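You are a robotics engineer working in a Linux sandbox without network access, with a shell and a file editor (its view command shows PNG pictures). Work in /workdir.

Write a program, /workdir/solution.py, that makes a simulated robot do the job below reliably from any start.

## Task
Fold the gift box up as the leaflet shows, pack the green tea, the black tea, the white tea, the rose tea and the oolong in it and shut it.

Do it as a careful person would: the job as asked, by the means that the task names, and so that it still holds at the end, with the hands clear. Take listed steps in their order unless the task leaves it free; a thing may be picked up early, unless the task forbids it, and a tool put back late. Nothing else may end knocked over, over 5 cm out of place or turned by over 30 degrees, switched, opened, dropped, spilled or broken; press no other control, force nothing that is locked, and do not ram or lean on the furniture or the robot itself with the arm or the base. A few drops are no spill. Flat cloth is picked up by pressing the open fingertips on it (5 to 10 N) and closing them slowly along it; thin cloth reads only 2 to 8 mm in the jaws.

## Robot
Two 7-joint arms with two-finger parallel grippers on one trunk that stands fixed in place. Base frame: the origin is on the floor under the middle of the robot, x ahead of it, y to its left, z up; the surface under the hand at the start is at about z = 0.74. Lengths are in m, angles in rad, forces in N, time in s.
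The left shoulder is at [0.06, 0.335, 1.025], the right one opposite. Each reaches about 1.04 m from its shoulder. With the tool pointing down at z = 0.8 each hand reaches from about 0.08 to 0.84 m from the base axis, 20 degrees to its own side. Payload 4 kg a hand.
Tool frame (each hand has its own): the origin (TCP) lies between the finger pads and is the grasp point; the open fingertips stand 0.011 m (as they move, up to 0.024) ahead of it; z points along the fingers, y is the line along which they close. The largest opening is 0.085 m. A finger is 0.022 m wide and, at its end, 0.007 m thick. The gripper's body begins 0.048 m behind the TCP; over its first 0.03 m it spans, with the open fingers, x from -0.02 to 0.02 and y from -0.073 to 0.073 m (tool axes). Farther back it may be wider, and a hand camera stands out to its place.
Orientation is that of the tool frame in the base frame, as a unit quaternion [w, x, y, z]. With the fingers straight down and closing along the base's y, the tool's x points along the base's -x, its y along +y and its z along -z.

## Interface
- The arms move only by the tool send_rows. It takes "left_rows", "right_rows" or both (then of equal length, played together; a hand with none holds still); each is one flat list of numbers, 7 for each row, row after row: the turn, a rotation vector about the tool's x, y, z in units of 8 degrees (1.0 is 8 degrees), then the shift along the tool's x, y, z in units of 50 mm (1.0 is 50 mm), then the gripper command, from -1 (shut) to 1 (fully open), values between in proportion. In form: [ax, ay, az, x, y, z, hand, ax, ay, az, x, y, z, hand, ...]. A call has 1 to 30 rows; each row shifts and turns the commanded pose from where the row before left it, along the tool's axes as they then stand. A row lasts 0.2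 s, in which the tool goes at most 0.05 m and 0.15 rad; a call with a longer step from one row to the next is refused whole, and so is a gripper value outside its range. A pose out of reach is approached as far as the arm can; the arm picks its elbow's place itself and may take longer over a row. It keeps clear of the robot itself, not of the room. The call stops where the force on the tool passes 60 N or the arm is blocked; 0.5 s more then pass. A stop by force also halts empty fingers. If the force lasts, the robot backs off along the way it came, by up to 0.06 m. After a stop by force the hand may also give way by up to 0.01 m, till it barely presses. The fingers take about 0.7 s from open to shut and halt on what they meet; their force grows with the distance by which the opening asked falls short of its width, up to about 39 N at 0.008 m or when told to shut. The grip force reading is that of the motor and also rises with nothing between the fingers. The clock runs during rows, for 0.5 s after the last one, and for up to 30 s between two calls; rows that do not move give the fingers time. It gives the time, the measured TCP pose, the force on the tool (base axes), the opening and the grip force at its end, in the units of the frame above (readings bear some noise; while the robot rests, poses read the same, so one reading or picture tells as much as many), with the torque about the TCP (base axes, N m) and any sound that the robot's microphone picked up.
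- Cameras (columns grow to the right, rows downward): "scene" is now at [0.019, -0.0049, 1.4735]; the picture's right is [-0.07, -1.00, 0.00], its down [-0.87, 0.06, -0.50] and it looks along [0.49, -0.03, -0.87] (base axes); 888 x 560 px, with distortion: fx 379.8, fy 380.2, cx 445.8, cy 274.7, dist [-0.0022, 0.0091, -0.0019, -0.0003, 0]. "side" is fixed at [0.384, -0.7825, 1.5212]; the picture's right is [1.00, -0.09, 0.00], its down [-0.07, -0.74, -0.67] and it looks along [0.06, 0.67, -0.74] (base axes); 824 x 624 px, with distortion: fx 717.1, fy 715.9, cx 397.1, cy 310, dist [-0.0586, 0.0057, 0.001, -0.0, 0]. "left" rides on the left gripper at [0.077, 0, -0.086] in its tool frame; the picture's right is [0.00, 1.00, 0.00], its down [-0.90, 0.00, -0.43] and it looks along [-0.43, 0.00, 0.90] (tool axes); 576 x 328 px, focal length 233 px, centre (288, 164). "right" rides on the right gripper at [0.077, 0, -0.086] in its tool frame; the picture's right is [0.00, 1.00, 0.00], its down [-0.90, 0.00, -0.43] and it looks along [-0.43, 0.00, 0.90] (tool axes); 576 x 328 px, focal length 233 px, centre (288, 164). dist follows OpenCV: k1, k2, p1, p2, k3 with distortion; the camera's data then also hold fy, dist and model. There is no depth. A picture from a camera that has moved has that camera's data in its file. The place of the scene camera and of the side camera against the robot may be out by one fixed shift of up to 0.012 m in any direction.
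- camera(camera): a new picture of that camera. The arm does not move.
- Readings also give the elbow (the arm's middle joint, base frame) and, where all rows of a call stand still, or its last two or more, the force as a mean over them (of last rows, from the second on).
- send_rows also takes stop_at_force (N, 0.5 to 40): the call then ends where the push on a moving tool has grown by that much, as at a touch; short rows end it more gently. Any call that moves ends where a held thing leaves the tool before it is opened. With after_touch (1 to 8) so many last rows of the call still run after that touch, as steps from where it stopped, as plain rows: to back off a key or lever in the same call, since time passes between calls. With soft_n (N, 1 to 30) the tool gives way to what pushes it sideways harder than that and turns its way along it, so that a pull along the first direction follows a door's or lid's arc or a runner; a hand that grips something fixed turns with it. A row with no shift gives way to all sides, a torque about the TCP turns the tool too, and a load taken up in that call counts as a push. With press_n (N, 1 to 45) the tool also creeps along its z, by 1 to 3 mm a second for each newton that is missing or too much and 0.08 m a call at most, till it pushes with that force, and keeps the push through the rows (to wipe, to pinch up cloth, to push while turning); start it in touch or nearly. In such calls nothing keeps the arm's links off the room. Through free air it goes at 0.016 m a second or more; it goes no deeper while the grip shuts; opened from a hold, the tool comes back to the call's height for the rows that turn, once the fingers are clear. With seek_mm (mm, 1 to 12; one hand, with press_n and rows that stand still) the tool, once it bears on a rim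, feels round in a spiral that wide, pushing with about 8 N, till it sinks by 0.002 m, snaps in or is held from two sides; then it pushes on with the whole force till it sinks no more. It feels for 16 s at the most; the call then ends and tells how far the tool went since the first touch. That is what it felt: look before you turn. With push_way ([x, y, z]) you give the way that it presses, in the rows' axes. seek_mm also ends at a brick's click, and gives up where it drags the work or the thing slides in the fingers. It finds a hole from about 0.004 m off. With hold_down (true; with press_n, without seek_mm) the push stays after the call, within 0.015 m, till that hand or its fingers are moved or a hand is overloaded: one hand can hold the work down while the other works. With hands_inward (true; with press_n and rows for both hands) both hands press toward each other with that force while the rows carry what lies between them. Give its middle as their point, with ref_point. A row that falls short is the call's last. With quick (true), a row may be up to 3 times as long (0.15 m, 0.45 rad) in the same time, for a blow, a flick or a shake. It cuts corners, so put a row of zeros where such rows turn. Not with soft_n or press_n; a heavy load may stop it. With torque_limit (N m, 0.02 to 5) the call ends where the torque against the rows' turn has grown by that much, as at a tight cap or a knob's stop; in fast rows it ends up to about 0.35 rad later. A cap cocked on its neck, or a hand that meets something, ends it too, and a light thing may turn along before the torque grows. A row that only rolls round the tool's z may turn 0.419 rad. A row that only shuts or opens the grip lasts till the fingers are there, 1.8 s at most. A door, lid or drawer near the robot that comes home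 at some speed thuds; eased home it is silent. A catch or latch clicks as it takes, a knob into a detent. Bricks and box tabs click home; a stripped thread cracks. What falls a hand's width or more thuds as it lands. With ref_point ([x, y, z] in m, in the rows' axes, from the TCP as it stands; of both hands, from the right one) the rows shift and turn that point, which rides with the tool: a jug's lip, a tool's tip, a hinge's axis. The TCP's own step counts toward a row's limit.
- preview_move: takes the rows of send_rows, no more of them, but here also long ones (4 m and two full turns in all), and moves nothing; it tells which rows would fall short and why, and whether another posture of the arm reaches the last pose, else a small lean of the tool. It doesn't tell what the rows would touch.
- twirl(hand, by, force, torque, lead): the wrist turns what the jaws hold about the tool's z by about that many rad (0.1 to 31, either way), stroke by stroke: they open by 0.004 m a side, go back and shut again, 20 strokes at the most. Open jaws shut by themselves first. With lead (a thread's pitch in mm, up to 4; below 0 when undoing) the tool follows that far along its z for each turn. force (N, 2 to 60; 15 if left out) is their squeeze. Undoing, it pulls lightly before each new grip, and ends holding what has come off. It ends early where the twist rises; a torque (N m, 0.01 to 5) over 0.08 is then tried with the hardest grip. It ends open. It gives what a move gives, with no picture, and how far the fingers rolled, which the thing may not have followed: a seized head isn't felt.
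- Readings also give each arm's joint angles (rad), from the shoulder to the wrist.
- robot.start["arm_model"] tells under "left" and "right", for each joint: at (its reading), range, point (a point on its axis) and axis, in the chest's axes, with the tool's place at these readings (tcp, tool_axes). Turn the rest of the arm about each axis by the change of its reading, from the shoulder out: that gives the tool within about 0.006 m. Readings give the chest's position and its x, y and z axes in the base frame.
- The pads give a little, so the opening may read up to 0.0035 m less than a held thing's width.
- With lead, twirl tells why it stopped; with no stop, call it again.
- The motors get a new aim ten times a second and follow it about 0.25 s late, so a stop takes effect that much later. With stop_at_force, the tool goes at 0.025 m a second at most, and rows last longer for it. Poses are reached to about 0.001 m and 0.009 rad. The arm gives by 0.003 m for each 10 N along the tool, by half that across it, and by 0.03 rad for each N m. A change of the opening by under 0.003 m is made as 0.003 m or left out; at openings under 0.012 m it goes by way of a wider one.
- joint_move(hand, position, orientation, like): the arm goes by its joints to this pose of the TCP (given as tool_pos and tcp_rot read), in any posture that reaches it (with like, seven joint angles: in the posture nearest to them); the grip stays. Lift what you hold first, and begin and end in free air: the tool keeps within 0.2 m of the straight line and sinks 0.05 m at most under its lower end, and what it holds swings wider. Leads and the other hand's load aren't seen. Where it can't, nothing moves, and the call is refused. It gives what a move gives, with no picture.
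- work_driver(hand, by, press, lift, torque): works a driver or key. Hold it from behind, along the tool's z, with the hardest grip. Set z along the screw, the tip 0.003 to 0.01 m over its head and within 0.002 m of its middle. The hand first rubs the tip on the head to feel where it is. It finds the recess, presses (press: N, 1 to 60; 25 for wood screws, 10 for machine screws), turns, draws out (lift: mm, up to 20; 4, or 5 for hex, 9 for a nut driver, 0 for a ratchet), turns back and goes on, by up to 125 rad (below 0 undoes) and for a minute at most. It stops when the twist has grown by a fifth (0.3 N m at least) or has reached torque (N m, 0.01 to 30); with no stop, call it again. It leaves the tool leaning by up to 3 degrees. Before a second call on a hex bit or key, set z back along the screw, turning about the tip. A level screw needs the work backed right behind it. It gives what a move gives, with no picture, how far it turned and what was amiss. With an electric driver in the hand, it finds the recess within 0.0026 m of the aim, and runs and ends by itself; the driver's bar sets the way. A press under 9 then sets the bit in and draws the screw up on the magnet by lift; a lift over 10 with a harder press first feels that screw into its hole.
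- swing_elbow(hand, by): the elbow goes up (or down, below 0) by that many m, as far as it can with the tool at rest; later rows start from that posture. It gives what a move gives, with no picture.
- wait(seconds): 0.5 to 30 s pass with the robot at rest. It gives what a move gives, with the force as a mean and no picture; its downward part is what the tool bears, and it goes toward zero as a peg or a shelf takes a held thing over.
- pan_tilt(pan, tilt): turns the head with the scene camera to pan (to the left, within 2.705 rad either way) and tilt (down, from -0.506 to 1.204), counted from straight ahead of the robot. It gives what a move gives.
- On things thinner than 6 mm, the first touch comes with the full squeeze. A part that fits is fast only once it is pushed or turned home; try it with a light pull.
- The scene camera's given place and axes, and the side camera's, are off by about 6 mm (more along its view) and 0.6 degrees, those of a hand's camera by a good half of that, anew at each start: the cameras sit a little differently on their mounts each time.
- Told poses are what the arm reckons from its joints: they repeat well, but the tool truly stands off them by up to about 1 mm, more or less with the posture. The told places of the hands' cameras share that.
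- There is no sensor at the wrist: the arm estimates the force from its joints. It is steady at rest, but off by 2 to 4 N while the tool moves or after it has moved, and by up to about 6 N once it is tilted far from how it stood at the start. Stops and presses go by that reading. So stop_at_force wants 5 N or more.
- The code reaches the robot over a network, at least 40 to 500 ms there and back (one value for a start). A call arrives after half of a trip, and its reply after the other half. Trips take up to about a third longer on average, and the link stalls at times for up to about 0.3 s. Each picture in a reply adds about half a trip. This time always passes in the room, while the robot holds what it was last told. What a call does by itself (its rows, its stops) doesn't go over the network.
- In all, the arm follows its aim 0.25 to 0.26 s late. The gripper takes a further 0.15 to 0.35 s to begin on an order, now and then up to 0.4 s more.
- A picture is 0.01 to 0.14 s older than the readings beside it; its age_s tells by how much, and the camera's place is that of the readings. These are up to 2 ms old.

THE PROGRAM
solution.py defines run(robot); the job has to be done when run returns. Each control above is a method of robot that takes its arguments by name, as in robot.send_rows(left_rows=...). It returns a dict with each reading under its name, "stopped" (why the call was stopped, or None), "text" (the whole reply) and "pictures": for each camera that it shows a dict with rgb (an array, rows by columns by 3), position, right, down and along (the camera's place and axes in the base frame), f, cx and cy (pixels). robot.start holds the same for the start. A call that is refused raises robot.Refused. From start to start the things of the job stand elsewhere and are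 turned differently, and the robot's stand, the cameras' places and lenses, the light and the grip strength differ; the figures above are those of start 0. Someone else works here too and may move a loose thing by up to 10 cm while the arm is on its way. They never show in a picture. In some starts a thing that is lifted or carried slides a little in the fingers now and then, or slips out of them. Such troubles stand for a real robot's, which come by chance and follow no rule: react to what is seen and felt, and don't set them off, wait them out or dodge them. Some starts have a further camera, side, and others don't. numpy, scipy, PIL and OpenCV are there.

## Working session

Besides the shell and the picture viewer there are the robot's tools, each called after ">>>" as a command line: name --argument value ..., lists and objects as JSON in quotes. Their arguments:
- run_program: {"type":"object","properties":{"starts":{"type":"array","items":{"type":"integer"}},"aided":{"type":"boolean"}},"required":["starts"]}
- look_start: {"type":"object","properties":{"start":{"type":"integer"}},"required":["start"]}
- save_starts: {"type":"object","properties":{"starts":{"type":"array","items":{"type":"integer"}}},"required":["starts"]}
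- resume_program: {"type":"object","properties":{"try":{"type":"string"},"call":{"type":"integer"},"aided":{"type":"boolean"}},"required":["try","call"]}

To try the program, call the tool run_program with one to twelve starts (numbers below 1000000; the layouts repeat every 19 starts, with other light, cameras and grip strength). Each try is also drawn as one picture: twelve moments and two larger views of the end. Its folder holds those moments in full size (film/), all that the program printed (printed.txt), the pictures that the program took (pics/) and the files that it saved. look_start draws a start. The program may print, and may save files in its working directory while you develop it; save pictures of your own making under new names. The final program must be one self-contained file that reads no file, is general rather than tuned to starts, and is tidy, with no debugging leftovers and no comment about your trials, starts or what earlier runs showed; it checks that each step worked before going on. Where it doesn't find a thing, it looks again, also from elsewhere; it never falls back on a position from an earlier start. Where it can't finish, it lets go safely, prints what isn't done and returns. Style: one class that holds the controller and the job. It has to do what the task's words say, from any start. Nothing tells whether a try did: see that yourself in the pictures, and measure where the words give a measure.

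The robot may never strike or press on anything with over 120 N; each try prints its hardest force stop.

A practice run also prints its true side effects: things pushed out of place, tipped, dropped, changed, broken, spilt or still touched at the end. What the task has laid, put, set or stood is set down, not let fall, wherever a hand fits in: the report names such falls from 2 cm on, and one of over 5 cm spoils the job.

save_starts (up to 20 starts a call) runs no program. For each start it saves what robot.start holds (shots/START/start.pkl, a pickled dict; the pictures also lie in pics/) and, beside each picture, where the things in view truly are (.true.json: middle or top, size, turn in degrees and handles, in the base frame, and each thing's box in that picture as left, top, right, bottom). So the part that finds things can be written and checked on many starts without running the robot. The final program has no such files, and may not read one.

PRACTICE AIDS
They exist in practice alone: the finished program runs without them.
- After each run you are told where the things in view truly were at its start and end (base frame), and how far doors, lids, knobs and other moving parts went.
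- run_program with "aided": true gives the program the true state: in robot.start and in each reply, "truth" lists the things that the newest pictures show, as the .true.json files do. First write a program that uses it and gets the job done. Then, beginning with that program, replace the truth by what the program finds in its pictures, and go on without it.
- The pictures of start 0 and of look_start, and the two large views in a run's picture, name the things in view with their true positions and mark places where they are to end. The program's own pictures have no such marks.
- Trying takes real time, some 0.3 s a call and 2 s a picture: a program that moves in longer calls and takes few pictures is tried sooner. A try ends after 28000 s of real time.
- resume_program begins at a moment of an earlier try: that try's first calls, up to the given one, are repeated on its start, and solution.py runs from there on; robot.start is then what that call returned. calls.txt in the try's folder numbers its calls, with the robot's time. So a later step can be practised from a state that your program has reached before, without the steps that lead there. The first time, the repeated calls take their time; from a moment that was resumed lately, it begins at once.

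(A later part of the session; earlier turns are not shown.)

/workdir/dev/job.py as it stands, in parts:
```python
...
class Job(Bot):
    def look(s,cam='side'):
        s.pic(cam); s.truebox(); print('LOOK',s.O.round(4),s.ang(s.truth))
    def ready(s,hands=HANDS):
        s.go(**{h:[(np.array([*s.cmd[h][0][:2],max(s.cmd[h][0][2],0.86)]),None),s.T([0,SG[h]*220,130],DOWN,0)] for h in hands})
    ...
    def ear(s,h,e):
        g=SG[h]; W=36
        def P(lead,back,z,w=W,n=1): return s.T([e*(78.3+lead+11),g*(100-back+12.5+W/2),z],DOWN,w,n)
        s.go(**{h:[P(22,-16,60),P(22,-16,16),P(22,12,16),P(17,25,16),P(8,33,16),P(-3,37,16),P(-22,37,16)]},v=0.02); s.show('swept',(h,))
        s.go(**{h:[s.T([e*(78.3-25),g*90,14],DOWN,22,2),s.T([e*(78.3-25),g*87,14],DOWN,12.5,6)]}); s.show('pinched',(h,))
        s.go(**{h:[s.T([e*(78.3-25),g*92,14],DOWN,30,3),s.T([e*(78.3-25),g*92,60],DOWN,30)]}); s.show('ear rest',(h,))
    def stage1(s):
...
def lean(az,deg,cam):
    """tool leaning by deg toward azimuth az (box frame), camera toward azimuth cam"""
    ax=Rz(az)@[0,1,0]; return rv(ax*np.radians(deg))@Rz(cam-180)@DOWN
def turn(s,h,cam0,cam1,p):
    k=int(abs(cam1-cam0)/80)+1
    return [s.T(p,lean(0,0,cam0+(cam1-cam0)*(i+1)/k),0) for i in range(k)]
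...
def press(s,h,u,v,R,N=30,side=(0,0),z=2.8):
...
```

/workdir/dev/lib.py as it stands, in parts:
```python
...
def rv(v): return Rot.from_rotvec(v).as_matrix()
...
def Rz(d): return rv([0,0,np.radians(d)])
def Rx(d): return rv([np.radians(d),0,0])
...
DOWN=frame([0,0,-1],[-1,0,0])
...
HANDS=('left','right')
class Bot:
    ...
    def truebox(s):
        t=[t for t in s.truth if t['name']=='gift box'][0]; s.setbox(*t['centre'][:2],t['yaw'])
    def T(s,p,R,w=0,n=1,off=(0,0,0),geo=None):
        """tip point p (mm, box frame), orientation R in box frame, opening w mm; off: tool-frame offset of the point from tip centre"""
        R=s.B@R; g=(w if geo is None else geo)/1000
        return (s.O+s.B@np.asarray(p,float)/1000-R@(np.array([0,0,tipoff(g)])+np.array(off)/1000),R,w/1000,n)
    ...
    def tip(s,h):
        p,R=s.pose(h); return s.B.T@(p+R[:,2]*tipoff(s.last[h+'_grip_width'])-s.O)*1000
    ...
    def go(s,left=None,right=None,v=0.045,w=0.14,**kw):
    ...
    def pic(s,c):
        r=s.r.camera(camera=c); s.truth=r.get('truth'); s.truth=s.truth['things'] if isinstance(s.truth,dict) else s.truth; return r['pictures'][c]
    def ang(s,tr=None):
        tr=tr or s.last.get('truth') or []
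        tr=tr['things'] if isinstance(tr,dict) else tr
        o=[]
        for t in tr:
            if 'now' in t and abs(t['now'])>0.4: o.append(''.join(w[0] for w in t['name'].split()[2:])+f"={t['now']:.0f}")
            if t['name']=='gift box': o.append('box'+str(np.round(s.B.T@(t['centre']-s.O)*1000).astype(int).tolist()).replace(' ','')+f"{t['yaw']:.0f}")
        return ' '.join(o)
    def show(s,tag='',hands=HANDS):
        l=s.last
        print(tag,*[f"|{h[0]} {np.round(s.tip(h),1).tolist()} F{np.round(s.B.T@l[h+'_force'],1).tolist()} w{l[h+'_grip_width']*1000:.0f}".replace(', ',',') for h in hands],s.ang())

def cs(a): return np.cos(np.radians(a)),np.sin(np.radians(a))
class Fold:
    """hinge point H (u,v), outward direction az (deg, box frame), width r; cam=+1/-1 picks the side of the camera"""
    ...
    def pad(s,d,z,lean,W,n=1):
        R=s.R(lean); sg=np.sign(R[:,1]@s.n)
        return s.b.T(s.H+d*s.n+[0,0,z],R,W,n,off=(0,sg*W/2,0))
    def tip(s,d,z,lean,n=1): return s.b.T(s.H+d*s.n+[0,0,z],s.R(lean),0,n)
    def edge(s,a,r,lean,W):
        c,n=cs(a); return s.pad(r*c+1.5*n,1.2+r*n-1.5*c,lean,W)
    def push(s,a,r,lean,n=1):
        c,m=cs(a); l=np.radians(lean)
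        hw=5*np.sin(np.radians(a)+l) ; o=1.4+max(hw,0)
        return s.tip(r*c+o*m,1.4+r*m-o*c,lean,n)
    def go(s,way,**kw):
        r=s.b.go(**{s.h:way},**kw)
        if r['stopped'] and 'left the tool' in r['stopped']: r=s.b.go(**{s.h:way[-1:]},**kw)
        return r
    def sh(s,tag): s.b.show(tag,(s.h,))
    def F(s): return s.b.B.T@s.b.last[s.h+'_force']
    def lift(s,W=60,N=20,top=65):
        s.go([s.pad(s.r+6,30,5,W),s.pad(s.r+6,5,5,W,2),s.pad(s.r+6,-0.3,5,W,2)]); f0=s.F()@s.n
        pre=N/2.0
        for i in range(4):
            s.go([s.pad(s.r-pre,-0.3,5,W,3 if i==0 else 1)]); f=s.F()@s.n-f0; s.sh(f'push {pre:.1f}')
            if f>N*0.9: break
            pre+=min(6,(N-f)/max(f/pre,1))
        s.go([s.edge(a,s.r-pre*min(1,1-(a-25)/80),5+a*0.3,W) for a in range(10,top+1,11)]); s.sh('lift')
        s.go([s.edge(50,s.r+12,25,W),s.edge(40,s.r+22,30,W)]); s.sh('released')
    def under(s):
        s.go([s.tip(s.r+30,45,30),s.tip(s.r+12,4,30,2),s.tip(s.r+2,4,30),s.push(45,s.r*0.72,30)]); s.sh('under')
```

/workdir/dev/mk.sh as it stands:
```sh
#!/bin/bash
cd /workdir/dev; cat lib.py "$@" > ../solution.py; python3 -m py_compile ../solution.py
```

>>> resume_program --try "018_start12" --call 43 --aided true

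```text
start 12: the program ran to its end; ended at 121 s after 25 calls; force stops 0; side effects: gb box is still touched; picture: runs/020_start12/film.png
truly, at the start (base frame, m): gift box middle [0.471, -0.014, 0.741], turned -84.0 degrees; green tea middle [0.501, 0.21, 0.748], turned 168.0 degrees; gift box inside top [0.473, -0.014, 0.743], turned -84.0 degrees; black tea middle [0.411, 0.303, 0.748], turned -75.0 degrees; white tea middle [0.583, 0.335, 0.748], turned 116.0 degrees; rose tea middle [0.588, -0.208, 0.748], turned -134.0 degrees; oolong middle [0.475, -0.318, 0.748], turned -174.0 degrees; gift box right side middle [0.482, -0.126, 0.741], turned to 0.0 degrees (shut 90.0, open 0.0); gift box right back ear middle [0.584, -0.116, 0.741], turned to 0.0 degrees (shut 90.0, open 0.0); gift box right front ear middle [0.378, -0.137, 0.741], turned to -0.0 degrees (shut 90.0, open 0.0); gift box back wall middle [0.574, -0.004, 0.741], turned to -0.0 degrees (shut 90.0, open 0.0); gift box right lid wing middle [0.685, -0.097, 0.741], turned to 0.0 degrees (shut 90.0, open 0.0); gift box front wall middle [0.368, -0.024, 0.741], turned to -0.0 degrees (shut 90.0, open 0.0); gift box left side middle [0.46, 0.099, 0.741], turned to 0.0 degrees (shut 90.0, open 0.0); gift box wall top middle [0.344, -0.027, 0.741], turned to -0.0 degrees (shut 90.0, open 0.0); gift box lid middle [0.671, 0.006, 0.741], turned to 0.0 degrees (shut 90.0, open 0.0)
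truly, at the end (base frame, m): gift box middle [0.472, -0.014, 0.741], turned -84.0 degrees; green tea middle [0.501, 0.21, 0.748], turned 168.0 degrees; gift box inside top [0.474, -0.013, 0.743], turned -84.0 degrees; black tea middle [0.411, 0.303, 0.748], turned -75.0 degrees; white tea middle [0.583, 0.335, 0.748], turned 116.0 degrees; rose tea middle [0.588, -0.208, 0.748], turned -134.0 degrees; oolong middle [0.475, -0.318, 0.748], turned -174.0 degrees; gift box back wall middle [0.575, -0.003, 0.742], turned to 0.0 degrees (shut 90.0, open 0.0); gift box left back ear middle [0.538, 0.074, 0.772], turned to 98.8 degrees (shut 90.0, open 0.0); gift box left side middle [0.462, 0.088, 0.76], turned to 61.2 degrees (shut 90.0, open 0.0); gift box right back ear middle [0.554, -0.081, 0.77], turned to 97.4 degrees (shut 90.0, open 0.0); gift box right side middle [0.482, -0.112, 0.762], turned to 71.1 degrees (shut 90.0, open 0.0); gift box inner wall middle [0.32, -0.029, 0.742], turned to 0.2 degrees (shut 90.0, open 0.0); gift box wall top middle [0.344, -0.026, 0.742], turned to 0.1 degrees (shut 90.0, open 0.0); gift box left front ear middle [0.386, 0.056, 0.773], turned to 90.2 degrees (shut 90.0, open 0.0); gift box front wall middle [0.369, -0.024, 0.742], turned to 0.7 degrees (shut 90.0, open 0.0)
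truly, parts that move: gift box right side turns from 90 (shut) to 0 (open) degrees: 0 at the start, 0 to 71.1 on the way, 71.1 at the end; gift box right back ear turns from 90 (shut) to 0 (open) degrees: 0 at the start, 0 to 97.4 on the way, 97.4 at the end; gift box right front ear turns from 90 (shut) to 0 (open) degrees: -0 at the start, -0 to 90.4 on the way, 90.4 at the end; gift box back wall turns from 90 (shut) to 0 (open) degrees: -0 at the start, -0 to -0 on the way, 0 at the end; gift box right lid wing turns from 90 (shut) to 0 (open) degrees: 0 at the start, 0 to 0.1 on the way, 0.1 at the end; gift box front wall turns from 90 (shut) to 0 (open) degrees: -0 at the start, -0 to 10.3 on the way, 0.7 at the end; gift box left side turns from 90 (shut) to 0 (open) degrees: 0 at the start, 0 to 61.2 on the way, 61.2 at the end; gift box wall top turns from 90 (shut) to 0 (open) degrees: -0 at the start, -0 to 12.1 on the way, 0.1 at the end
LOOK [ 0.472 -0.013  0.74 ] box[0,0,2]-84 rs=71 ls=61 lbe=99 lfe=90 rbe=97 rfe=90
press [30.  10.  -6.7] |l [29.7,10.7,5.3] F[-6.0,5.4,25.8] w0 box[0,-1,1]-84 lbe=99 ls=61 rbe=97 rs=71 lfe=90 rfe=90
press [24.7 13.  -9.5] |l [29.6,10.7,5.2] F[1.0,0.5,27.6] w0 box[0,-1,1]-84 lbe=99 ls=61 rbe=97 rs=71 lfe=90 rfe=90
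press [ 23.   13.6 -11.6] |l [29.5,10.7,5.1] F[3.2,-1.3,30.4] w0 box[0,-1,1]-84 lbe=99 ls=61 rbe=97 rs=71 lfe=90 rfe=90
LOOK [ 0.472 -0.014  0.74 ] box[0,0,1]-84 ls=61 rbe=97 rfe=90 lfe=90 rs=71
down |r [-147.1,-1.2,2.6] F[1.6,-1.7,0.0] w60 box[0,0,1]-84 ls=61 rbe=97 rfe=90 lfe=90 rs=71
push 8.0 |r [-140.9,-1.4,2.3] F[-10.0,-0.4,3.7] w62 box[0,0,1]-84 ls=61 rfe=90 rbe=97 lfe=90 rs=71
lift |r [-132.6,-1.7,36.6] F[-7.8,-2.0,2.2] w62 box[0,0,1]-84 iw=11 wt=12 fw=10 ls=61 rfe=90 rbe=97 lfe=90 rs=71
lift |r [-100.5,-0.1,74.7] F[-0.1,-0.9,0.5] w60 box[0,0,1]-84 fw=1 ls=61 rfe=90 rbe=97 lfe=90 rs=71
LOOK [ 0.472 -0.014  0.74 ] box[0,0,1]-84 lbe=99 fw=1 ls=61 rfe=90 rbe=97 lfe=90
up |r [-53.0,-0.2,71.6] F[-0.1,-0.4,-0.5] w60 box[0,0,1]-84 lbe=99 ls=61 rfe=90 rbe=97 lfe=90 fw=1 rs=71
LOOK [ 0.472 -0.014  0.74 ] box[0,0,1]-84 lbe=99 ls=61 rfe=90 rbe=97 lfe=90 fw=1 rs=71
d -6 |r [-46.0,0.1,72.6] F[0.5,-1.5,0.2] w60 box[0,0,1]-84 lbe=99 ls=61 rbe=97 rfe=90 lfe=90 fw=1 rs=71
d -12 |r [-40.8,-0.2,71.8] F[0.8,-0.7,-0.3] w60 box[0,0,1]-84 lbe=99 ls=61 rbe=97 rfe=90 lfe=90 fw=1 rs=71
d -18 |r [-33.7,-0.0,72.4] F[0.7,-0.4,0.9] w60 box[0,0,1]-84 lbe=99 ls=61 rbe=97 rfe=90 lfe=90 fw=1 rs=71
d -24 |r [-27.9,0.4,71.9] F[2.0,-1.1,1.2] w60 box[0,0,1]-84 lbe=99 ls=61 rbe=97 rfe=90 lfe=90 fw=1 rs=71
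d -30 |r [-21.2,-0.2,73.0] F[0.9,-0.9,2.0] w60 box[0,0,1]-84 lbe=99 ls=61 rbe=97 rfe=90 lfe=90 rs=71 fw=1
LOOK [ 0.472 -0.014  0.74 ] box[0,0,1]-84 lbe=99 ls=61 rbe=97 rfe=90 lfe=90 rs=71 fw=1
LOOK [ 0.472 -0.014  0.74 ] box[0,0,1]-84 lbe=99 ls=61 rbe=97 rfe=90 lfe=90 rs=71 fw=1
rest |r [-141.6,0.1,110.5] F[-0.9,-0.8,-0.8] w60 box[0,0,1]-84 lbe=99 ls=61 rbe=97 rs=71 lfe=90 fw=1
LOOK [ 0.472 -0.014  0.74 ] box[0,0,1]-84 lbe=99 ls=61 rbe=97 rs=71 lfe=90 fw=1
LOOK [ 0.472 -0.014  0.74 ] box[0,0,1]-84 lbe=99 ls=61 rbe=97 rs=71 lfe=90 fw=1
```

```bash
cd /workdir; cat > dev/r2.py <<'EOF'
def run(robot):
    j=Job(robot); j.look()
    j.go(left=turn(j,'left',180,360,[40,160,130]),right=turn(j,'right',180,90,[-150,-120,130]))
    press(j,'left',30,10,lean(30,25,360),30,(-5,0))
    f=Fold(j,'right',(-124.5,0),180,46.5,cam=-1)
    W=60
    f.go([f.pad(f.r+6,60,5,W)])
    j.look('right')
    f.go([f.pad(f.r+6,5,5,W,2),f.pad(f.r+6,-0.3,5,W,2)]); f.sh('down'); f0=f.F()@f.n
    pre=9; N=14
    for i in range(4):
        f.go([f.pad(f.r-pre,-0.3,5,W,3 if i==0 else 1)]); F=f.F()@f.n-f0; f.sh(f'push {pre:.1f}')
        if F>N*0.9: break
        pre+=min(6,(N-F)/max(F/pre,1))
    for a in range(10,66,11):
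        f.go([f.edge(a,f.r-pre*min(1,1-(a-25)/80),5+a*0.3,W)]); f.sh(f'lift {a}')
    f.go([f.edge(50,f.r+12,25,W),f.edge(40,f.r+22,30,W)]); f.sh('released')
    f.go([f.tip(f.r+30,45,30),f.tip(f.r+12,4,30,2),f.tip(f.r+2,4,30),f.tip(f.r-8,6,30)]); f.sh('under')
    f=Fold(j,'right',(-81.5,0),180,89.5,cam=-1)
    for a in (20,35,50,65,80,90,100,110,120,130):
        f.go([f.push(a,65,30,2)]); f.sh(f'push {a}')
        if a in(50,90,130): j.look('right'); j.look('side');j.look('right')
    f.go([f.push(a,65,30) for a in (110,90,70,50)]+[f.tip(90,40,30),f.tip(90,100,0)]); f.sh('rest')
    j.look('right'); j.look('side')
EOF
dev/mk.sh job.py r2.py
```

```text
(no output)
```

>>> resume_program --try "018_start12" --call 43 --aided true

```text
start 12: the program ran to its end; ended at 131 s after 40 calls; force stops 0; side effects: gb box is still touched; picture: runs/021_start12/film.png
truly, at the start (base frame, m): gift box middle [0.471, -0.014, 0.741], turned -84.0 degrees; green tea middle [0.501, 0.21, 0.748], turned 168.0 degrees; gift box inside top [0.473, -0.014, 0.743], turned -84.0 degrees; black tea middle [0.411, 0.303, 0.748], turned -75.0 degrees; white tea middle [0.583, 0.335, 0.748], turned 116.0 degrees; rose tea middle [0.588, -0.208, 0.748], turned -134.0 degrees; oolong middle [0.475, -0.318, 0.748], turned -174.0 degrees; gift box right side middle [0.482, -0.126, 0.741], turned to 0.0 degrees (shut 90.0, open 0.0); gift box right back ear middle [0.584, -0.116, 0.741], turned to 0.0 degrees (shut 90.0, open 0.0); gift box right front ear middle [0.378, -0.137, 0.741], turned to -0.0 degrees (shut 90.0, open 0.0); gift box back wall middle [0.574, -0.004, 0.741], turned to -0.0 degrees (shut 90.0, open 0.0); gift box right lid wing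 middle [0.685, -0.097, 0.741], turned to 0.0 degrees (shut 90.0, open 0.0); gift box front wall middle [0.368, -0.024, 0.741], turned to -0.0 degrees (shut 90.0, open 0.0); gift box left side middle [0.46, 0.099, 0.741], turned to 0.0 degrees (shut 90.0, open 0.0); gift box wall top middle [0.344, -0.027, 0.741], turned to -0.0 degrees (shut 90.0, open 0.0); gift box lid middle [0.671, 0.006, 0.741], turned to 0.0 degrees (shut 90.0, open 0.0)
truly, at the end (base frame, m): gift box middle [0.474, -0.014, 0.741], turned -84.0 degrees; green tea middle [0.501, 0.21, 0.748], turned 168.0 degrees; gift box inside top [0.475, -0.013, 0.743], turned -84.0 degrees; black tea middle [0.411, 0.303, 0.748], turned -75.0 degrees; white tea middle [0.583, 0.335, 0.748], turned 116.0 degrees; rose tea middle [0.588, -0.208, 0.748], turned -134.0 degrees; oolong middle [0.475, -0.318, 0.748], turned -174.0 degrees; gift box back wall middle [0.576, -0.003, 0.742], turned to 0.0 degrees (shut 90.0, open 0.0); gift box left back ear middle [0.539, 0.074, 0.772], turned to 98.7 degrees (shut 90.0, open 0.0); gift box inner wall middle [0.361, -0.025, 0.803], turned to 5.5 degrees (shut 90.0, open 0.0); gift box left side middle [0.463, 0.088, 0.761], turned to 61.7 degrees (shut 90.0, open 0.0); gift box right back ear middle [0.557, -0.084, 0.771], turned to 97.3 degrees (shut 90.0, open 0.0); gift box wall top middle [0.366, -0.025, 0.78], turned to 19.4 degrees (shut 90.0, open 0.0); gift box right side middle [0.484, -0.114, 0.761], turned to 64.3 degrees (shut 90.0, open 0.0); gift box front wall middle [0.38, -0.023, 0.759], turned to 53.6 degrees (shut 90.0, open 0.0); gift box left front ear middle [0.388, 0.056, 0.773], turned to 90.3 degrees (shut 90.0, open 0.0)
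truly, parts that move: gift box right side turns from 90 (shut) to 0 (open) degrees: 0 at the start, 0 to 71.1 on the way, 64.3 at the end; gift box right back ear turns from 90 (shut) to 0 (open) degrees: 0 at the start, 0 to 97.4 on the way, 97.3 at the end; gift box right front ear turns from 90 (shut) to 0 (open) degrees: -0 at the start, -0 to 152.2 on the way, 90.5 at the end; gift box back wall turns from 90 (shut) to 0 (open) degrees: -0 at the start, -0 to -0 on the way, 0 at the end; gift box right lid wing turns from 90 (shut) to 0 (open) degrees: 0 at the start, 0 to 0.1 on the way, 0.1 at the end; gift box front wall turns from 90 (shut) to 0 (open) degrees: -0 at the start, -0 to 107.2 on the way, 53.6 at the end; gift box left side turns from 90 (shut) to 0 (open) degrees: 0 at the start, 0 to 62.9 on the way, 61.7 at the end; gift box wall top turns from 90 (shut) to 0 (open) degrees: -0 at the start, -0 to 44 on the way, 19.4 at the end
51.5,-1.6,59.7] F[2.2,-0.1,1.1] w60 box[1,0,1]-84 iw=4 wt=18 ls=61 rbe=97 rfe=90 rs=71 lfe=90
under |r [-173.2,-1.5,6.3] F[-16.7,-0.2,9.1] w0 box[1,0,1]-84 iw=6 wt=19 ls=61 rbe=97 rs=71 rfe=90 lfe=90
push 20 |r [-144.8,-1.0,19.2] F[-1.1,0.9,1.2] w0 box[2,0,1]-84 iw=12 wt=35 fw=12 ls=61 rbe=97 rfe=90 lfe=90 rs=71
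push 35 |r [-138.7,-1.2,33.9] F[-0.3,-1.1,-1.6] w0 box[2,0,1]-84 iw=10 wt=33 fw=24 ls=61 rbe=97 rfe=90 lfe=90 rs=71
push 50 |r [-128.5,-0.9,47.4] F[0.0,0.0,0.8] w0 box[2,0,1]-84 iw=10 wt=32 fw=36 ls=61 rbe=97 rfe=90 lfe=90 rs=71
LOOK [ 0.474 -0.014  0.74 ] box[0,0,1]-84 iw=10 wt=32 fw=36 lbe=99 ls=61 rbe=97 rfe=90 lfe=90
LOOK [ 0.474 -0.014  0.74 ] box[0,0,1]-84 iw=10 wt=32 fw=36 lbe=99 ls=61 rbe=97 rfe=90 lfe=90
LOOK [ 0.474 -0.014  0.74 ] box[0,0,1]-84 iw=10 wt=32 fw=36 lbe=99 ls=61 rbe=97 rfe=90 lfe=90
push 65 |r [-115.3,-1.1,57.9] F[-2.2,-0.3,0.0] w0 box[0,0,1]-84 iw=10 wt=32 fw=51 lbe=99 ls=61 rfe=90 rbe=97 lfe=90
push 80 |r [-99.4,-1.1,65.0] F[-0.3,1.5,1.0] w0 box[0,0,1]-84 iw=10 wt=30 fw=64 lbe=99 ls=61 rfe=90 rbe=97 lfe=90
push 90 |r [-87.3,-1.1,67.1] F[-0.5,-0.4,2.3] w0 box[0,0,1]-84 iw=9 wt=30 fw=75 lbe=99 ls=61 rfe=90 lfe=90 rbe=97
LOOK [ 0.474 -0.014  0.74 ] box[0,0,1]-84 iw=9 wt=30 fw=75 lbe=99 ls=61 rfe=90 lfe=90 rbe=97
LOOK [ 0.474 -0.014  0.74 ] box[0,0,1]-84 iw=9 wt=30 fw=75 lbe=99 ls=61 rfe=90 lfe=90 rbe=97
LOOK [ 0.474 -0.014  0.74 ] box[0,0,1]-84 iw=9 wt=30 fw=75 lbe=99 ls=61 rfe=90 lfe=90 rbe=97
push 100 |r [-76.1,-0.9,67.1] F[-0.5,-0.7,1.0] w0 box[0,0,1]-84 iw=9 wt=29 fw=84 lbe=99 rfe=90 ls=61 lfe=92 rbe=97
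push 110 |r [-63.8,-0.9,64.6] F[0.3,0.2,2.9] w0 box[0,0,1]-84 iw=9 wt=29 fw=95 lbe=99 rfe=104 ls=62 lfe=108 rbe=97
push 120 |r [-53.6,-1.1,60.5] F[-2.3,0.8,2.7] w0 box[0,0,1]-84 iw=10 wt=33 fw=102 lbe=99 ls=63 lfe=123 rfe=136 rbe=97
push 130 |r [-44.3,-0.9,54.5] F[-3.9,-0.5,4.7] w0 box[0,0,1]-84 iw=12 wt=42 fw=107 lbe=99 ls=62 lfe=141 rfe=152 rbe=97
LOOK [ 0.474 -0.014  0.74 ] box[0,0,1]-84 iw=12 wt=42 fw=107 lbe=99 ls=62 lfe=141 rfe=152 rbe=97
LOOK [ 0.474 -0.014  0.74 ] box[0,0,1]-84 iw=12 wt=41 fw=107 lbe=99 ls=62 lfe=141 rfe=152 rbe=97
LOOK [ 0.474 -0.014  0.74 ] box[0,0,1]-84 iw=12 wt=41 fw=107 lbe=99 ls=62 lfe=142 rfe=151 rbe=97
rest |r [-171.6,-0.4,99.6] F[1.1,-0.8,0.3] w0 box[0,0,1]-84 lbe=99 iw=6 ls=62 rbe=97 wt=19 rs=64 fw=54 lfe=90
LOOK [ 0.474 -0.014  0.74 ] box[0,0,1]-84 iw=6 ls=62 rbe=97 wt=19 rs=64 fw=54 lfe=90 rfe=90
LOOK [ 0.474 -0.014  0.74 ] box[0,0,1]-84 iw=6 ls=62 rbe=97 wt=19 rs=64 fw=54 lfe=90 rfe=90
```

```bash
cd /workdir; cat > dev/r3.py <<'EOF'
def run(robot):
    j=Job(robot); j.look(); j.ready(); j.look()
    press(j,'left',0,10,Rx(-30)@DOWN,30,(0,-6))
    f=Fold(j,'right',(0,-91.5),-90,43,cam=-1)
    f.lift(N=17); f.under()
    def cyc(top,hold,r=31):
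        f.go([f.push(x,r,30) for x in (60,75,90,105,120,132)]+[f.push(top,r,30,3)]); f.sh(f'over {top}')
        if hold: j.last=j.r.wait(seconds=hold); f.sh(f'held {hold}')
        f.go([f.push(x,r,30) for x in (132,120,100,80,60)]+[f.tip(45,30,30)]); f.sh('side rest')
    cyc(142,0); cyc(142,5); cyc(142,15); cyc(160,0); cyc(185,0); cyc(185,5)
    j.last=j.r.wait(seconds=10); f.sh('later')
EOF
dev/mk.sh job.py r3.py
```

```text
(no output)
```

>>> run_program --starts '[12]' --aided true

```text
start 12: the program ran to its end; ended at 78 s after 29 calls; force stops 0; side effects: gb box is still touched; picture: runs/022_start12/film.png
truly, at the start (base frame, m): gift box middle [0.471, -0.014, 0.741], turned -84.0 degrees; green tea middle [0.501, 0.21, 0.748], turned 168.0 degrees; gift box inside top [0.473, -0.014, 0.743], turned -84.0 degrees; black tea middle [0.411, 0.303, 0.748], turned -75.0 degrees; white tea middle [0.583, 0.335, 0.748], turned 116.0 degrees; rose tea middle [0.588, -0.208, 0.748], turned -134.0 degrees; oolong middle [0.475, -0.318, 0.748], turned -174.0 degrees; gift box right side middle [0.482, -0.126, 0.741], turned to 0.0 degrees (shut 90.0, open 0.0); gift box right back ear middle [0.584, -0.116, 0.741], turned to 0.0 degrees (shut 90.0, open 0.0); gift box right front ear middle [0.378, -0.137, 0.741], turned to -0.0 degrees (shut 90.0, open 0.0); gift box back wall middle [0.574, -0.004, 0.741], turned to -0.0 degrees (shut 90.0, open 0.0); gift box right lid wing middle [0.685, -0.097, 0.741], turned to 0.0 degrees (shut 90.0, open 0.0); gift box front wall middle [0.368, -0.024, 0.741], turned to -0.0 degrees (shut 90.0, open 0.0); gift box left side middle [0.46, 0.099, 0.741], turned to 0.0 degrees (shut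 90.0, open 0.0); gift box wall top middle [0.344, -0.027, 0.741], turned to -0.0 degrees (shut 90.0, open 0.0); gift box lid middle [0.671, 0.006, 0.741], turned to 0.0 degrees (shut 90.0, open 0.0)
truly, at the end (base frame, m): gift box middle [0.471, -0.012, 0.741], turned -84.0 degrees; green tea middle [0.501, 0.21, 0.748], turned 168.0 degrees; gift box inside top [0.473, -0.012, 0.743], turned -84.0 degrees; black tea middle [0.411, 0.303, 0.748], turned -75.0 degrees; white tea middle [0.583, 0.335, 0.748], turned 116.0 degrees; rose tea middle [0.588, -0.208, 0.748], turned -134.0 degrees; oolong middle [0.475, -0.318, 0.748], turned -174.0 degrees; gift box right side middle [0.48, -0.102, 0.763], turned to 94.8 degrees (shut 90.0, open 0.0); gift box left side middle [0.46, 0.1, 0.742], turned to 0.0 degrees (shut 90.0, open 0.0); gift box front wall middle [0.369, -0.022, 0.742], turned to 0.1 degrees (shut 90.0, open 0.0); gift box right back ear middle [0.577, -0.109, 0.764], turned to -43.7 degrees (shut 90.0, open 0.0); gift box back wall middle [0.574, -0.002, 0.741], turned to 0.0 degrees (shut 90.0, open 0.0); gift box right front ear middle [0.385, -0.13, 0.764], turned to -43.7 degrees (shut 90.0, open 0.0); gift box wall top middle [0.344, -0.025, 0.742], turned to -0.0 degrees (shut 90.0, open 0.0); gift box left back ear middle [0.563, 0.11, 0.742], turned to 0.0 degrees (shut 90.0, open 0.0); gift box left front ear middle [0.356, 0.09, 0.742], turned to 0.0 degrees (shut 90.0, open 0.0)
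truly, parts that move: gift box right side turns from 90 (shut) to 0 (open) degrees: 0 at the start, 0 to 161 on the way, 94.8 at the end; gift box right back ear turns from 90 (shut) to 0 (open) degrees: 0 at the start, -78.9 to 0 on the way, -43.7 at the end; gift box right front ear turns from 90 (shut) to 0 (open) degrees: -0 at the start, -78.9 to -0 on the way, -43.7 at the end; gift box back wall turns from 90 (shut) to 0 (open) degrees: -0 at the start, -0 to -0 on the way, 0 at the end; gift box right lid wing turns from 90 (shut) to 0 (open) degrees: 0 at the start, 0 to 0 on the way, 0 at the end; gift box front wall turns from 90 (shut) to 0 (open) degrees: -0 at the start, -0 to 0.1 on the way, 0.1 at the end; gift box left side turns from 90 (shut) to 0 (open) degrees: 0 at the start, 0 to 0 on the way, 0 at the end; gift box wall top turns from 90 (shut) to 0 (open) degrees: -0 at the start, -0 to -0 on the way, -0 at the end
LOOK [ 0.471 -0.014  0.74 ] box[0,0,1]-84
LOOK [ 0.471 -0.014  0.74 ] box[0,0,1]-84
press [ 0.  10.  -6.7] |l [0.7,10.3,2.6] F[-4.4,4.1,23.6] w0 box[0,0,1]-84
press [ -2.3   9.9 -10.2] |l [0.7,10.2,2.4] F[-3.7,6.4,29.6] w0 box[0,0,1]-84
press [ -4.3  11.  -11.3] |l [0.7,10.3,2.5] F[-0.1,3.7,30.0] w0 box[0,0,1]-84
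push 8.5 |r [-0.3,-103.5,2.7] F[0.2,-12.2,2.8] w62 box[0,0,1]-84
push 13.0 |r [-0.2,-103.3,2.4] F[-0.0,-17.6,3.1] w62 box[0,0,1]-84
lift |r [-0.2,-86.4,47.6] F[1.0,-9.4,3.1] w61 box[0,2,1]-84 rs=50
released |r [-0.1,-116.6,57.0] F[2.3,-1.0,-1.9] w60 box[0,2,1]-84 rs=21
under |r [-0.6,-125.1,21.9] F[-2.5,-15.4,6.2] w0 box[0,2,1]-84 rs=48
over 142 |r [0.1,-69.8,24.1] F[0.6,-5.0,1.9] w0 box[0,2,1]-84 rs=135 rbe=-1 rfe=-1
side rest |r [-0.3,-137.0,30.8] F[1.8,-0.8,-2.6] w0 box[0,2,1]-84 rs=68 rbe=-1 rfe=-1
over 142 |r [-0.0,-70.1,23.7] F[2.2,-6.4,0.5] w0 box[0,2,1]-84 rs=135 rbe=-1 rfe=-1
held 5 |r [-0.0,-70.0,23.6] F[2.5,-6.3,0.3] w0 box[0,2,1]-84 rs=135 rbe=-2 rfe=-2
side rest |r [-0.4,-136.6,30.3] F[1.7,-1.0,-2.8] w0 box[0,2,1]-84 rs=79 rbe=-1 rfe=-1
over 142 |r [-0.0,-69.9,23.8] F[0.7,-5.1,0.1] w0 box[0,2,1]-84 rs=135 rbe=-2 rfe=-2
held 15 |r [0.1,-70.0,23.7] F[0.7,-5.1,0.1] w0 box[0,2,1]-84 rs=135 rbe=-2 rfe=-2
side rest |r [-0.3,-137.1,30.4] F[1.4,-1.4,0.1] w0 box[0,2,1]-84 rs=80 rbe=-1 rfe=-1
over 160 |r [-0.2,-67.0,20.7] F[-1.9,-9.4,12.5] w0 box[0,2,1]-84 rs=143 rbe=-15 rfe=-15
side rest |r [-0.8,-136.8,30.3] F[2.4,0.1,-1.9] w0 box[0,2,1]-84 rs=82 rbe=-4 rfe=-4
over 185 |r [0.2,-65.0,17.2] F[-6.4,-15.4,33.6] w0 box[0,2,1]-84 rs=149 rbe=-32 rfe=-32
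side rest |r [-0.9,-136.6,30.6] F[0.8,-0.4,-2.3] w0 box[0,2,1]-84 rs=84 rbe=-18 rfe=-18
over 185 |r [0.3,-64.3,15.2] F[-3.6,-11.9,28.6] w0 box[0,2,1]-84 rs=154 rbe=-51 rfe=-51
held 5 |r [0.4,-62.9,12.0] F[-2.9,-11.0,24.5] w0 box[0,2,1]-84 rs=161 rbe=-79 rfe=-79
side rest |r [-0.5,-136.9,30.2] F[2.4,-0.9,-2.9] w0 box[0,2,1]-84 rs=95 rbe=-44 rfe=-44
later |r [-0.4,-136.7,30.3] F[2.3,-0.9,-2.9] w0 box[0,2,1]-84 rs=95 rbe=-44 rfe=-44
```

```bash
cd /workdir
cat > dev/job2.py <<'EOF'

def other(h): return 'left' if h=='right' else 'right'
SG={'left':1,'right':-1}
def lean(az,deg,cam):
    ax=Rz(az)@[0,1,0]; return rv(ax*np.radians(deg))@Rz(cam-180)@DOWN
class Job(Bot):
    def look(s,cam='side',box=True):
        s.pic(cam)
        if box: s.truebox()
        print('LOOK',s.O.round(4),s.ang(s.truth))
    def ready(s,hands=HANDS):
        s.go(**{h:[(np.array([*s.cmd[h][0][:2],max(s.cmd[h][0][2],0.86)]),None),s.T([0,SG[h]*220,130],DOWN,0)] for h in hands})
    def turn(s,cam0,cam1,p):
        k=int(abs(cam1-cam0)/80)+1
        return [s.T(p,lean(0,0,cam0+(cam1-cam0)*(i+1)/k),0) for i in range(k)]
    def force(s,h): return s.B.T@np.array(s.last[h+'_force'])
    def press(s,h,u,v,R,N=30,side=(0,0),z=2.8):
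        s.go(**{h:[s.T([u,v,70],R),s.T([u,v,z+5],R),s.T([u,v,z+5],R)]}); f0=s.force(h)
        p=np.array([u,v,z-N/2.4+1.5]); want=np.array([-side[0],-side[1],N])
        for i in range(4):
            s.go(**{h:[s.T(p,R,n=3 if i==0 else 1)]}); e=s.force(h)-f0-want
            if np.abs(e).max()<3: break
            p=p+e/[1.5,1.5,2.3]
        s.show(f'press {p.round(1)} n={i+1}',(h,))
    def liftup(s,f,N,W=60,top=56):
        r=f.r
        f.go([f.pad(r+6,60,5,W),f.pad(r+6,5,5,W,2),f.pad(r+6,-0.3,5,W,2)]); f0=f.F()@f.n
        pre=N/1.6
        for i in range(4):
            f.go([f.pad(r-pre,-0.3,5,W,3 if i==0 else 1)]); F=f.F()@f.n-f0
            if F>N*0.9: break
            pre+=min(6,(N-F)/max(F/pre,1))
        f.sh(f'push {pre:.1f} n={i+1}')
        f.go([f.edge(a,r-pre*min(1,1-(a-25)/80),5+a*0.3,W) for a in np.linspace(10,top+9,6)]); f.sh('lift')
        f.go([f.edge(50,r+10,25,W),f.pad(r+10,15,25,W),f.pad(r+6,4,25,30,2),f.pad(r-6,4,25,30,2),f.pad(r*0.65,r*0.3,25,30,2)]); f.sh('under')
    def arc(s,f,a,rho,lean=25,W=30,n=1):
        c,m=cs(a); return f.pad(rho*c+1.4*m,1.4+rho*m-1.4*c,lean,W,n)
    def side(s,h):
        g=SG[h]; f=Fold(s,h,(0,g*91.5),g*90,43,cam=g)
        s.liftup(f,17)
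        f.go([s.arc(f,x,31) for x in (45,60,75,90,105,120,135)]+[s.arc(f,148,31,n=18)]); f.sh('over')
        f.go([s.arc(f,x,31) for x in (125,100,80,60)]+[f.pad(30,65,10,30)]); f.sh('side rest')
    def ear(s,h,e):
        g=SG[h]; W=36
        def P(lead,back,z,w=W,n=1): return s.T([e*(78.3+lead+11),g*(100-back+12.5+W/2),z],DOWN,w,n)
        s.go(**{h:[P(22,-12,60),P(22,-12,16),P(22,12,16),P(17,25,16),P(8,33,16),P(-3,37,16),P(-20,37,16)]},v=0.02); s.show('swept',(h,))
        s.go(**{h:[P(5,37,16),P(22,25,16),P(22,25,60)]}); s.show('ear rest',(h,))
    def stage1(s):
        s.ready(); s.look()
        s.press('left',0,5,Rx(-28)@DOWN,30,(0,-5)); s.side('right'); s.ready(); s.look()
        s.press('right',0,-5,Rx(28)@DOWN,30,(0,5)); s.side('left'); s.ear('left',-1); s.ear('left',1); s.ready(); s.look()
        s.press('left',0,5,Rx(-28)@DOWN,15); s.ear('right',-1); s.ear('right',1); s.ready(); s.look()
EOF
cat > dev/r4.py <<'EOF'
def run(robot):
    j=Job(robot); j.look(); j.stage1()
EOF
dev/mk.sh job2.py r4.py
```

```text
(no output)
```

>>> run_program --starts '[12]' --aided true

```text
start 12: the program ran to its end; ended at 78 s after 40 calls; force stops 0; side effects: none; picture: runs/023_start12/film.png
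truly, at the start (base frame, m): gift box middle [0.471, -0.014, 0.741], turned -84.0 degrees; green tea middle [0.501, 0.21, 0.748], turned 168.0 degrees; gift box inside top [0.473, -0.014, 0.743], turned -84.0 degrees; black tea middle [0.411, 0.303, 0.748], turned -75.0 degrees; white tea middle [0.583, 0.335, 0.748], turned 116.0 degrees; rose tea middle [0.588, -0.208, 0.748], turned -134.0 degrees; oolong middle [0.475, -0.318, 0.748], turned -174.0 degrees; gift box right side middle [0.482, -0.126, 0.741], turned to 0.0 degrees (shut 90.0, open 0.0); gift box right back ear middle [0.584, -0.116, 0.741], turned to 0.0 degrees (shut 90.0, open 0.0); gift box right front ear middle [0.378, -0.137, 0.741], turned to -0.0 degrees (shut 90.0, open 0.0); gift box back wall middle [0.574, -0.004, 0.741], turned to -0.0 degrees (shut 90.0, open 0.0); gift box right lid wing middle [0.685, -0.097, 0.741], turned to 0.0 degrees (shut 90.0, open 0.0); gift box front wall middle [0.368, -0.024, 0.741], turned to -0.0 degrees (shut 90.0, open 0.0); gift box left side middle [0.46, 0.099, 0.741], turned to 0.0 degrees (shut 90.0, open 0.0); gift box wall top middle [0.344, -0.027, 0.741], turned to -0.0 degrees (shut 90.0, open 0.0); gift box lid middle [0.671, 0.006, 0.741], turned to 0.0 degrees (shut 90.0, open 0.0)
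truly, at the end (base frame, m): gift box middle [0.469, -0.013, 0.742], turned -84.0 degrees; green tea middle [0.501, 0.21, 0.748], turned 168.0 degrees; gift box inside top [0.471, -0.012, 0.743], turned -84.0 degrees; black tea middle [0.411, 0.303, 0.748], turned -75.0 degrees; white tea middle [0.583, 0.335, 0.748], turned 116.0 degrees; rose tea middle [0.588, -0.208, 0.748], turned -134.0 degrees; oolong middle [0.475, -0.318, 0.748], turned -174.0 degrees; gift box left side middle [0.459, 0.084, 0.762], turned to 73.8 degrees (shut 90.0, open 0.0); gift box right side middle [0.479, -0.11, 0.762], turned to 73.4 degrees (shut 90.0, open 0.0); gift box right back ear middle [0.562, -0.079, 0.769], turned to 71.7 degrees (shut 90.0, open 0.0); gift box left front ear middle [0.374, 0.051, 0.769], turned to 68.7 degrees (shut 90.0, open 0.0); gift box left back ear middle [0.547, 0.071, 0.769], turned to 72.7 degrees (shut 90.0, open 0.0); gift box right front ear middle [0.389, -0.094, 0.769], turned to 68.9 degrees (shut 90.0, open 0.0); gift box right lid wing middle [0.683, -0.095, 0.742], turned to 0.0 degrees (shut 90.0, open 0.0); gift box left lid wing middle [0.662, 0.111, 0.742], turned to 0.0 degrees (shut 90.0, open 0.0); gift box front wall middle [0.366, -0.023, 0.742], turned to 0.1 degrees (shut 90.0, open 0.0)
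truly, parts that move: gift box right side turns from 90 (shut) to 0 (open) degrees: 0 at the start, 0 to 138.2 on the way, 73.4 at the end; gift box right back ear turns from 90 (shut) to 0 (open) degrees: 0 at the start, -7.1 to 138.6 on the way, 71.7 at the end; gift box right front ear turns from 90 (shut) to 0 (open) degrees: -0 at the start, -7.1 to 137.5 on the way, 68.9 at the end; gift box back wall turns from 90 (shut) to 0 (open) degrees: -0 at the start, -0 to -0 on the way, 0 at the end; gift box right lid wing turns from 90 (shut) to 0 (open) degrees: 0 at the start, 0 to 0 on the way, 0 at the end; gift box front wall turns from 90 (shut) to 0 (open) degrees: -0 at the start, -0 to 0.1 on the way, 0.1 at the end; gift box left side turns from 90 (shut) to 0 (open) degrees: 0 at the start, 0 to 138.1 on the way, 73.8 at the end; gift box wall top turns from 90 (shut) to 0 (open) degrees: -0 at the start, -0 to -0 on the way, -0 at the end
LOOK [ 0.471 -0.014  0.74 ] box[0,0,1]-84
LOOK [ 0.471 -0.014  0.74 ] box[0,0,1]-84
press [ -3.1   5.7 -11.5] n=2 |l [0.4,4.6,2.4] F[-2.5,4.8,29.7] w0 box[0,0,1]-84
push 12.7 n=2 |r [-0.0,-103.3,2.9] F[0.8,-17.2,2.0] w62 box[0,0,1]-84
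lift |r [0.3,-86.9,47.7] F[1.2,-10.7,3.3] w61 box[0,1,1]-84 rs=52
under |r [-0.1,-108.5,19.1] F[1.4,-5.5,-1.8] w30 box[0,1,1]-84 rs=32
over |r [0.4,-54.4,28.8] F[0.4,-6.4,6.6] w30 box[0,1,1]-84 rs=138 rbe=-7 rfe=-7
side rest |r [-0.5,-107.6,66.6] F[2.6,-2.3,-2.2] w30 box[0,1,1]-84 rs=76 rbe=-1 rfe=-1
LOOK [ 0.471 -0.012  0.74 ] box[0,0,2]-84 rs=76 rbe=-1 rfe=-1
press [ -4.9  -3.9 -11.8] n=3 |r [-0.2,-4.8,3.5] F[-0.1,-7.6,28.3] w0 box[0,0,1]-84 rs=76 rbe=-1 rfe=-1
push 13.8 n=2 |l [-0.1,102.5,1.5] F[2.1,16.2,1.4] w62 box[0,0,1]-84 rs=76 rbe=-1 rfe=-1
lift |l [-0.1,86.6,47.4] F[-0.7,9.1,6.0] w61 box[0,0,1]-84 ls=55 rs=76 rbe=-1 rfe=-1
under |l [0.0,107.9,18.7] F[1.1,3.0,0.6] w30 box[0,0,1]-84 ls=34 rs=76 rbe=-1 rfe=-1
over |l [-0.5,53.5,28.8] F[-0.4,3.3,9.0] w30 box[0,0,1]-84 ls=138 rs=76 lbe=-7 lfe=-7 rbe=-1 rfe=-1
side rest |l [-0.1,106.3,66.4] F[0.6,-0.1,0.3] w30 box[0,0,1]-84 ls=76 rs=76 lfe=-0 lbe=-0 rbe=-1 rfe=-1
swept |l [-68.6,92.4,16.1] F[-0.6,0.2,1.0] w36 box[0,0,1]-84 lfe=137 ls=77 rs=76 rbe=-1 rfe=-1
ear rest |l [-110.1,104.8,59.3] F[1.7,-0.3,0.0] w36 box[0,0,1]-84 lfe=69 rs=76 ls=74 rbe=-1 rfe=-1
swept |l [69.6,93.6,14.8] F[2.8,-0.7,1.6] w36 box[0,0,1]-84 lbe=139 ls=75 rs=76 lfe=69 rbe=-1 rfe=-1
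ear rest |l [111.8,106.3,59.0] F[1.1,-0.7,0.0] w36 box[0,0,1]-84 lbe=73 rs=76 ls=74 lfe=69 rbe=-1
LOOK [ 0.469 -0.012  0.74 ] box[0,0,2]-84 ls=74 rs=76 rbe=-1 lbe=73 rfe=-1 lfe=69
press [ 0.  5. -2.] n=1 |l [0.5,5.7,2.8] F[-2.2,0.9,15.0] w0 box[0,-1,1]-84 ls=74 lbe=73 lfe=69 rs=76 rbe=-1
swept |r [-69.3,-93.4,14.9] F[-0.1,-0.3,0.3] w36 box[0,-1,1]-84 rfe=138 rs=77 ls=74 lbe=73 lfe=69
ear rest |r [-111.0,-105.1,58.9] F[1.2,-1.4,-0.2] w36 box[0,-1,1]-84 rfe=69 ls=74 lbe=73 lfe=69 rs=74
swept |r [68.5,-94.0,14.7] F[0.1,-1.8,1.5] w36 box[0,-1,1]-84 rbe=139 rs=76 ls=74 lbe=73 lfe=69 rfe=69
ear rest |r [111.0,-106.7,58.3] F[0.7,-0.9,0.4] w36 box[0,-1,1]-84 rbe=72 ls=74 lbe=73 lfe=69 rs=73 rfe=69
LOOK [ 0.469 -0.013  0.74 ] box[0,0,2]-84 ls=74 rs=73 rbe=72 lfe=69 lbe=73 rfe=69
```

```bash
cd /workdir; tail -3 runs/023_start12/calls.txt; cat > dev/r5.py <<'EOF'
def run(robot):
    j=Job(robot); j.look()
    j.go(left=j.turn(180,360,[40,160,130]),right=j.turn(180,90,[-150,-120,130]))
    j.press('left',42,10,lean(30,25,360),30,(-5,0))
    f=Fold(j,'right',(-124.5,0),180,46.5,cam=-1)
    f.go([f.pad(f.r+6,60,5,60)]); j.look('right')
    j.liftup(f,14)
    f=Fold(j,'right',(-81.5,0),180,89.5,cam=-1)
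    f.go([j.arc(f,a,72,25,30,2) for a in (20,35,50)]); f.sh('50')
    f.go([j.arc(f,a,68,20,30,2) for a in (65,80,95,103)]); f.sh('103')
    j.look('right')
    f.go([j.arc(f,a,68,20,30) for a in (80,60,40)]+[f.pad(85,70,20,40),f.pad(110,70,20,40)]); f.sh('rest')
    def I(u,z,ln,W,n=2):   # inner finger's pad edge at (u,z)
        R=f.R(ln); sg=np.sign(R[:,1]@f.n); return j.T([u,0,z],R,W,n,off=(0,-sg*W/2,0))
    f.go([I(-135,58,20,40),I(-110,68,20,40),I(-88,74,20,40)]); f.sh('roll0')
    for p in [(-73,74,15),(-62,69,12),(-54,61,10),(-50,52,10),(-49,45,10),(-49,38,8),(-50,32,3)]:
        f.go([I(*p,40)]); f.sh(f'roll {p}')
        if p[1] in(61,45,32): j.look('right')
    j.look('side'); j.look('right')
    for p in [(-54,27,0,30),(-62,22,0,22),(-68,20,0,15),(-74,20,0,8)]:
        f.go([I(*p,4)]); f.sh(f'close {p}')
    j.look('right')
    f.go([I(-68,20,0,20,4),I(-68,70,0,20)]); f.sh('open')
    j.look('right'); j.look('side')
EOF
dev/mk.sh job2.py r5.py
```

```text
38 74.9 s send_rows
39 77.8 s send_rows
40 77.8 s camera
```

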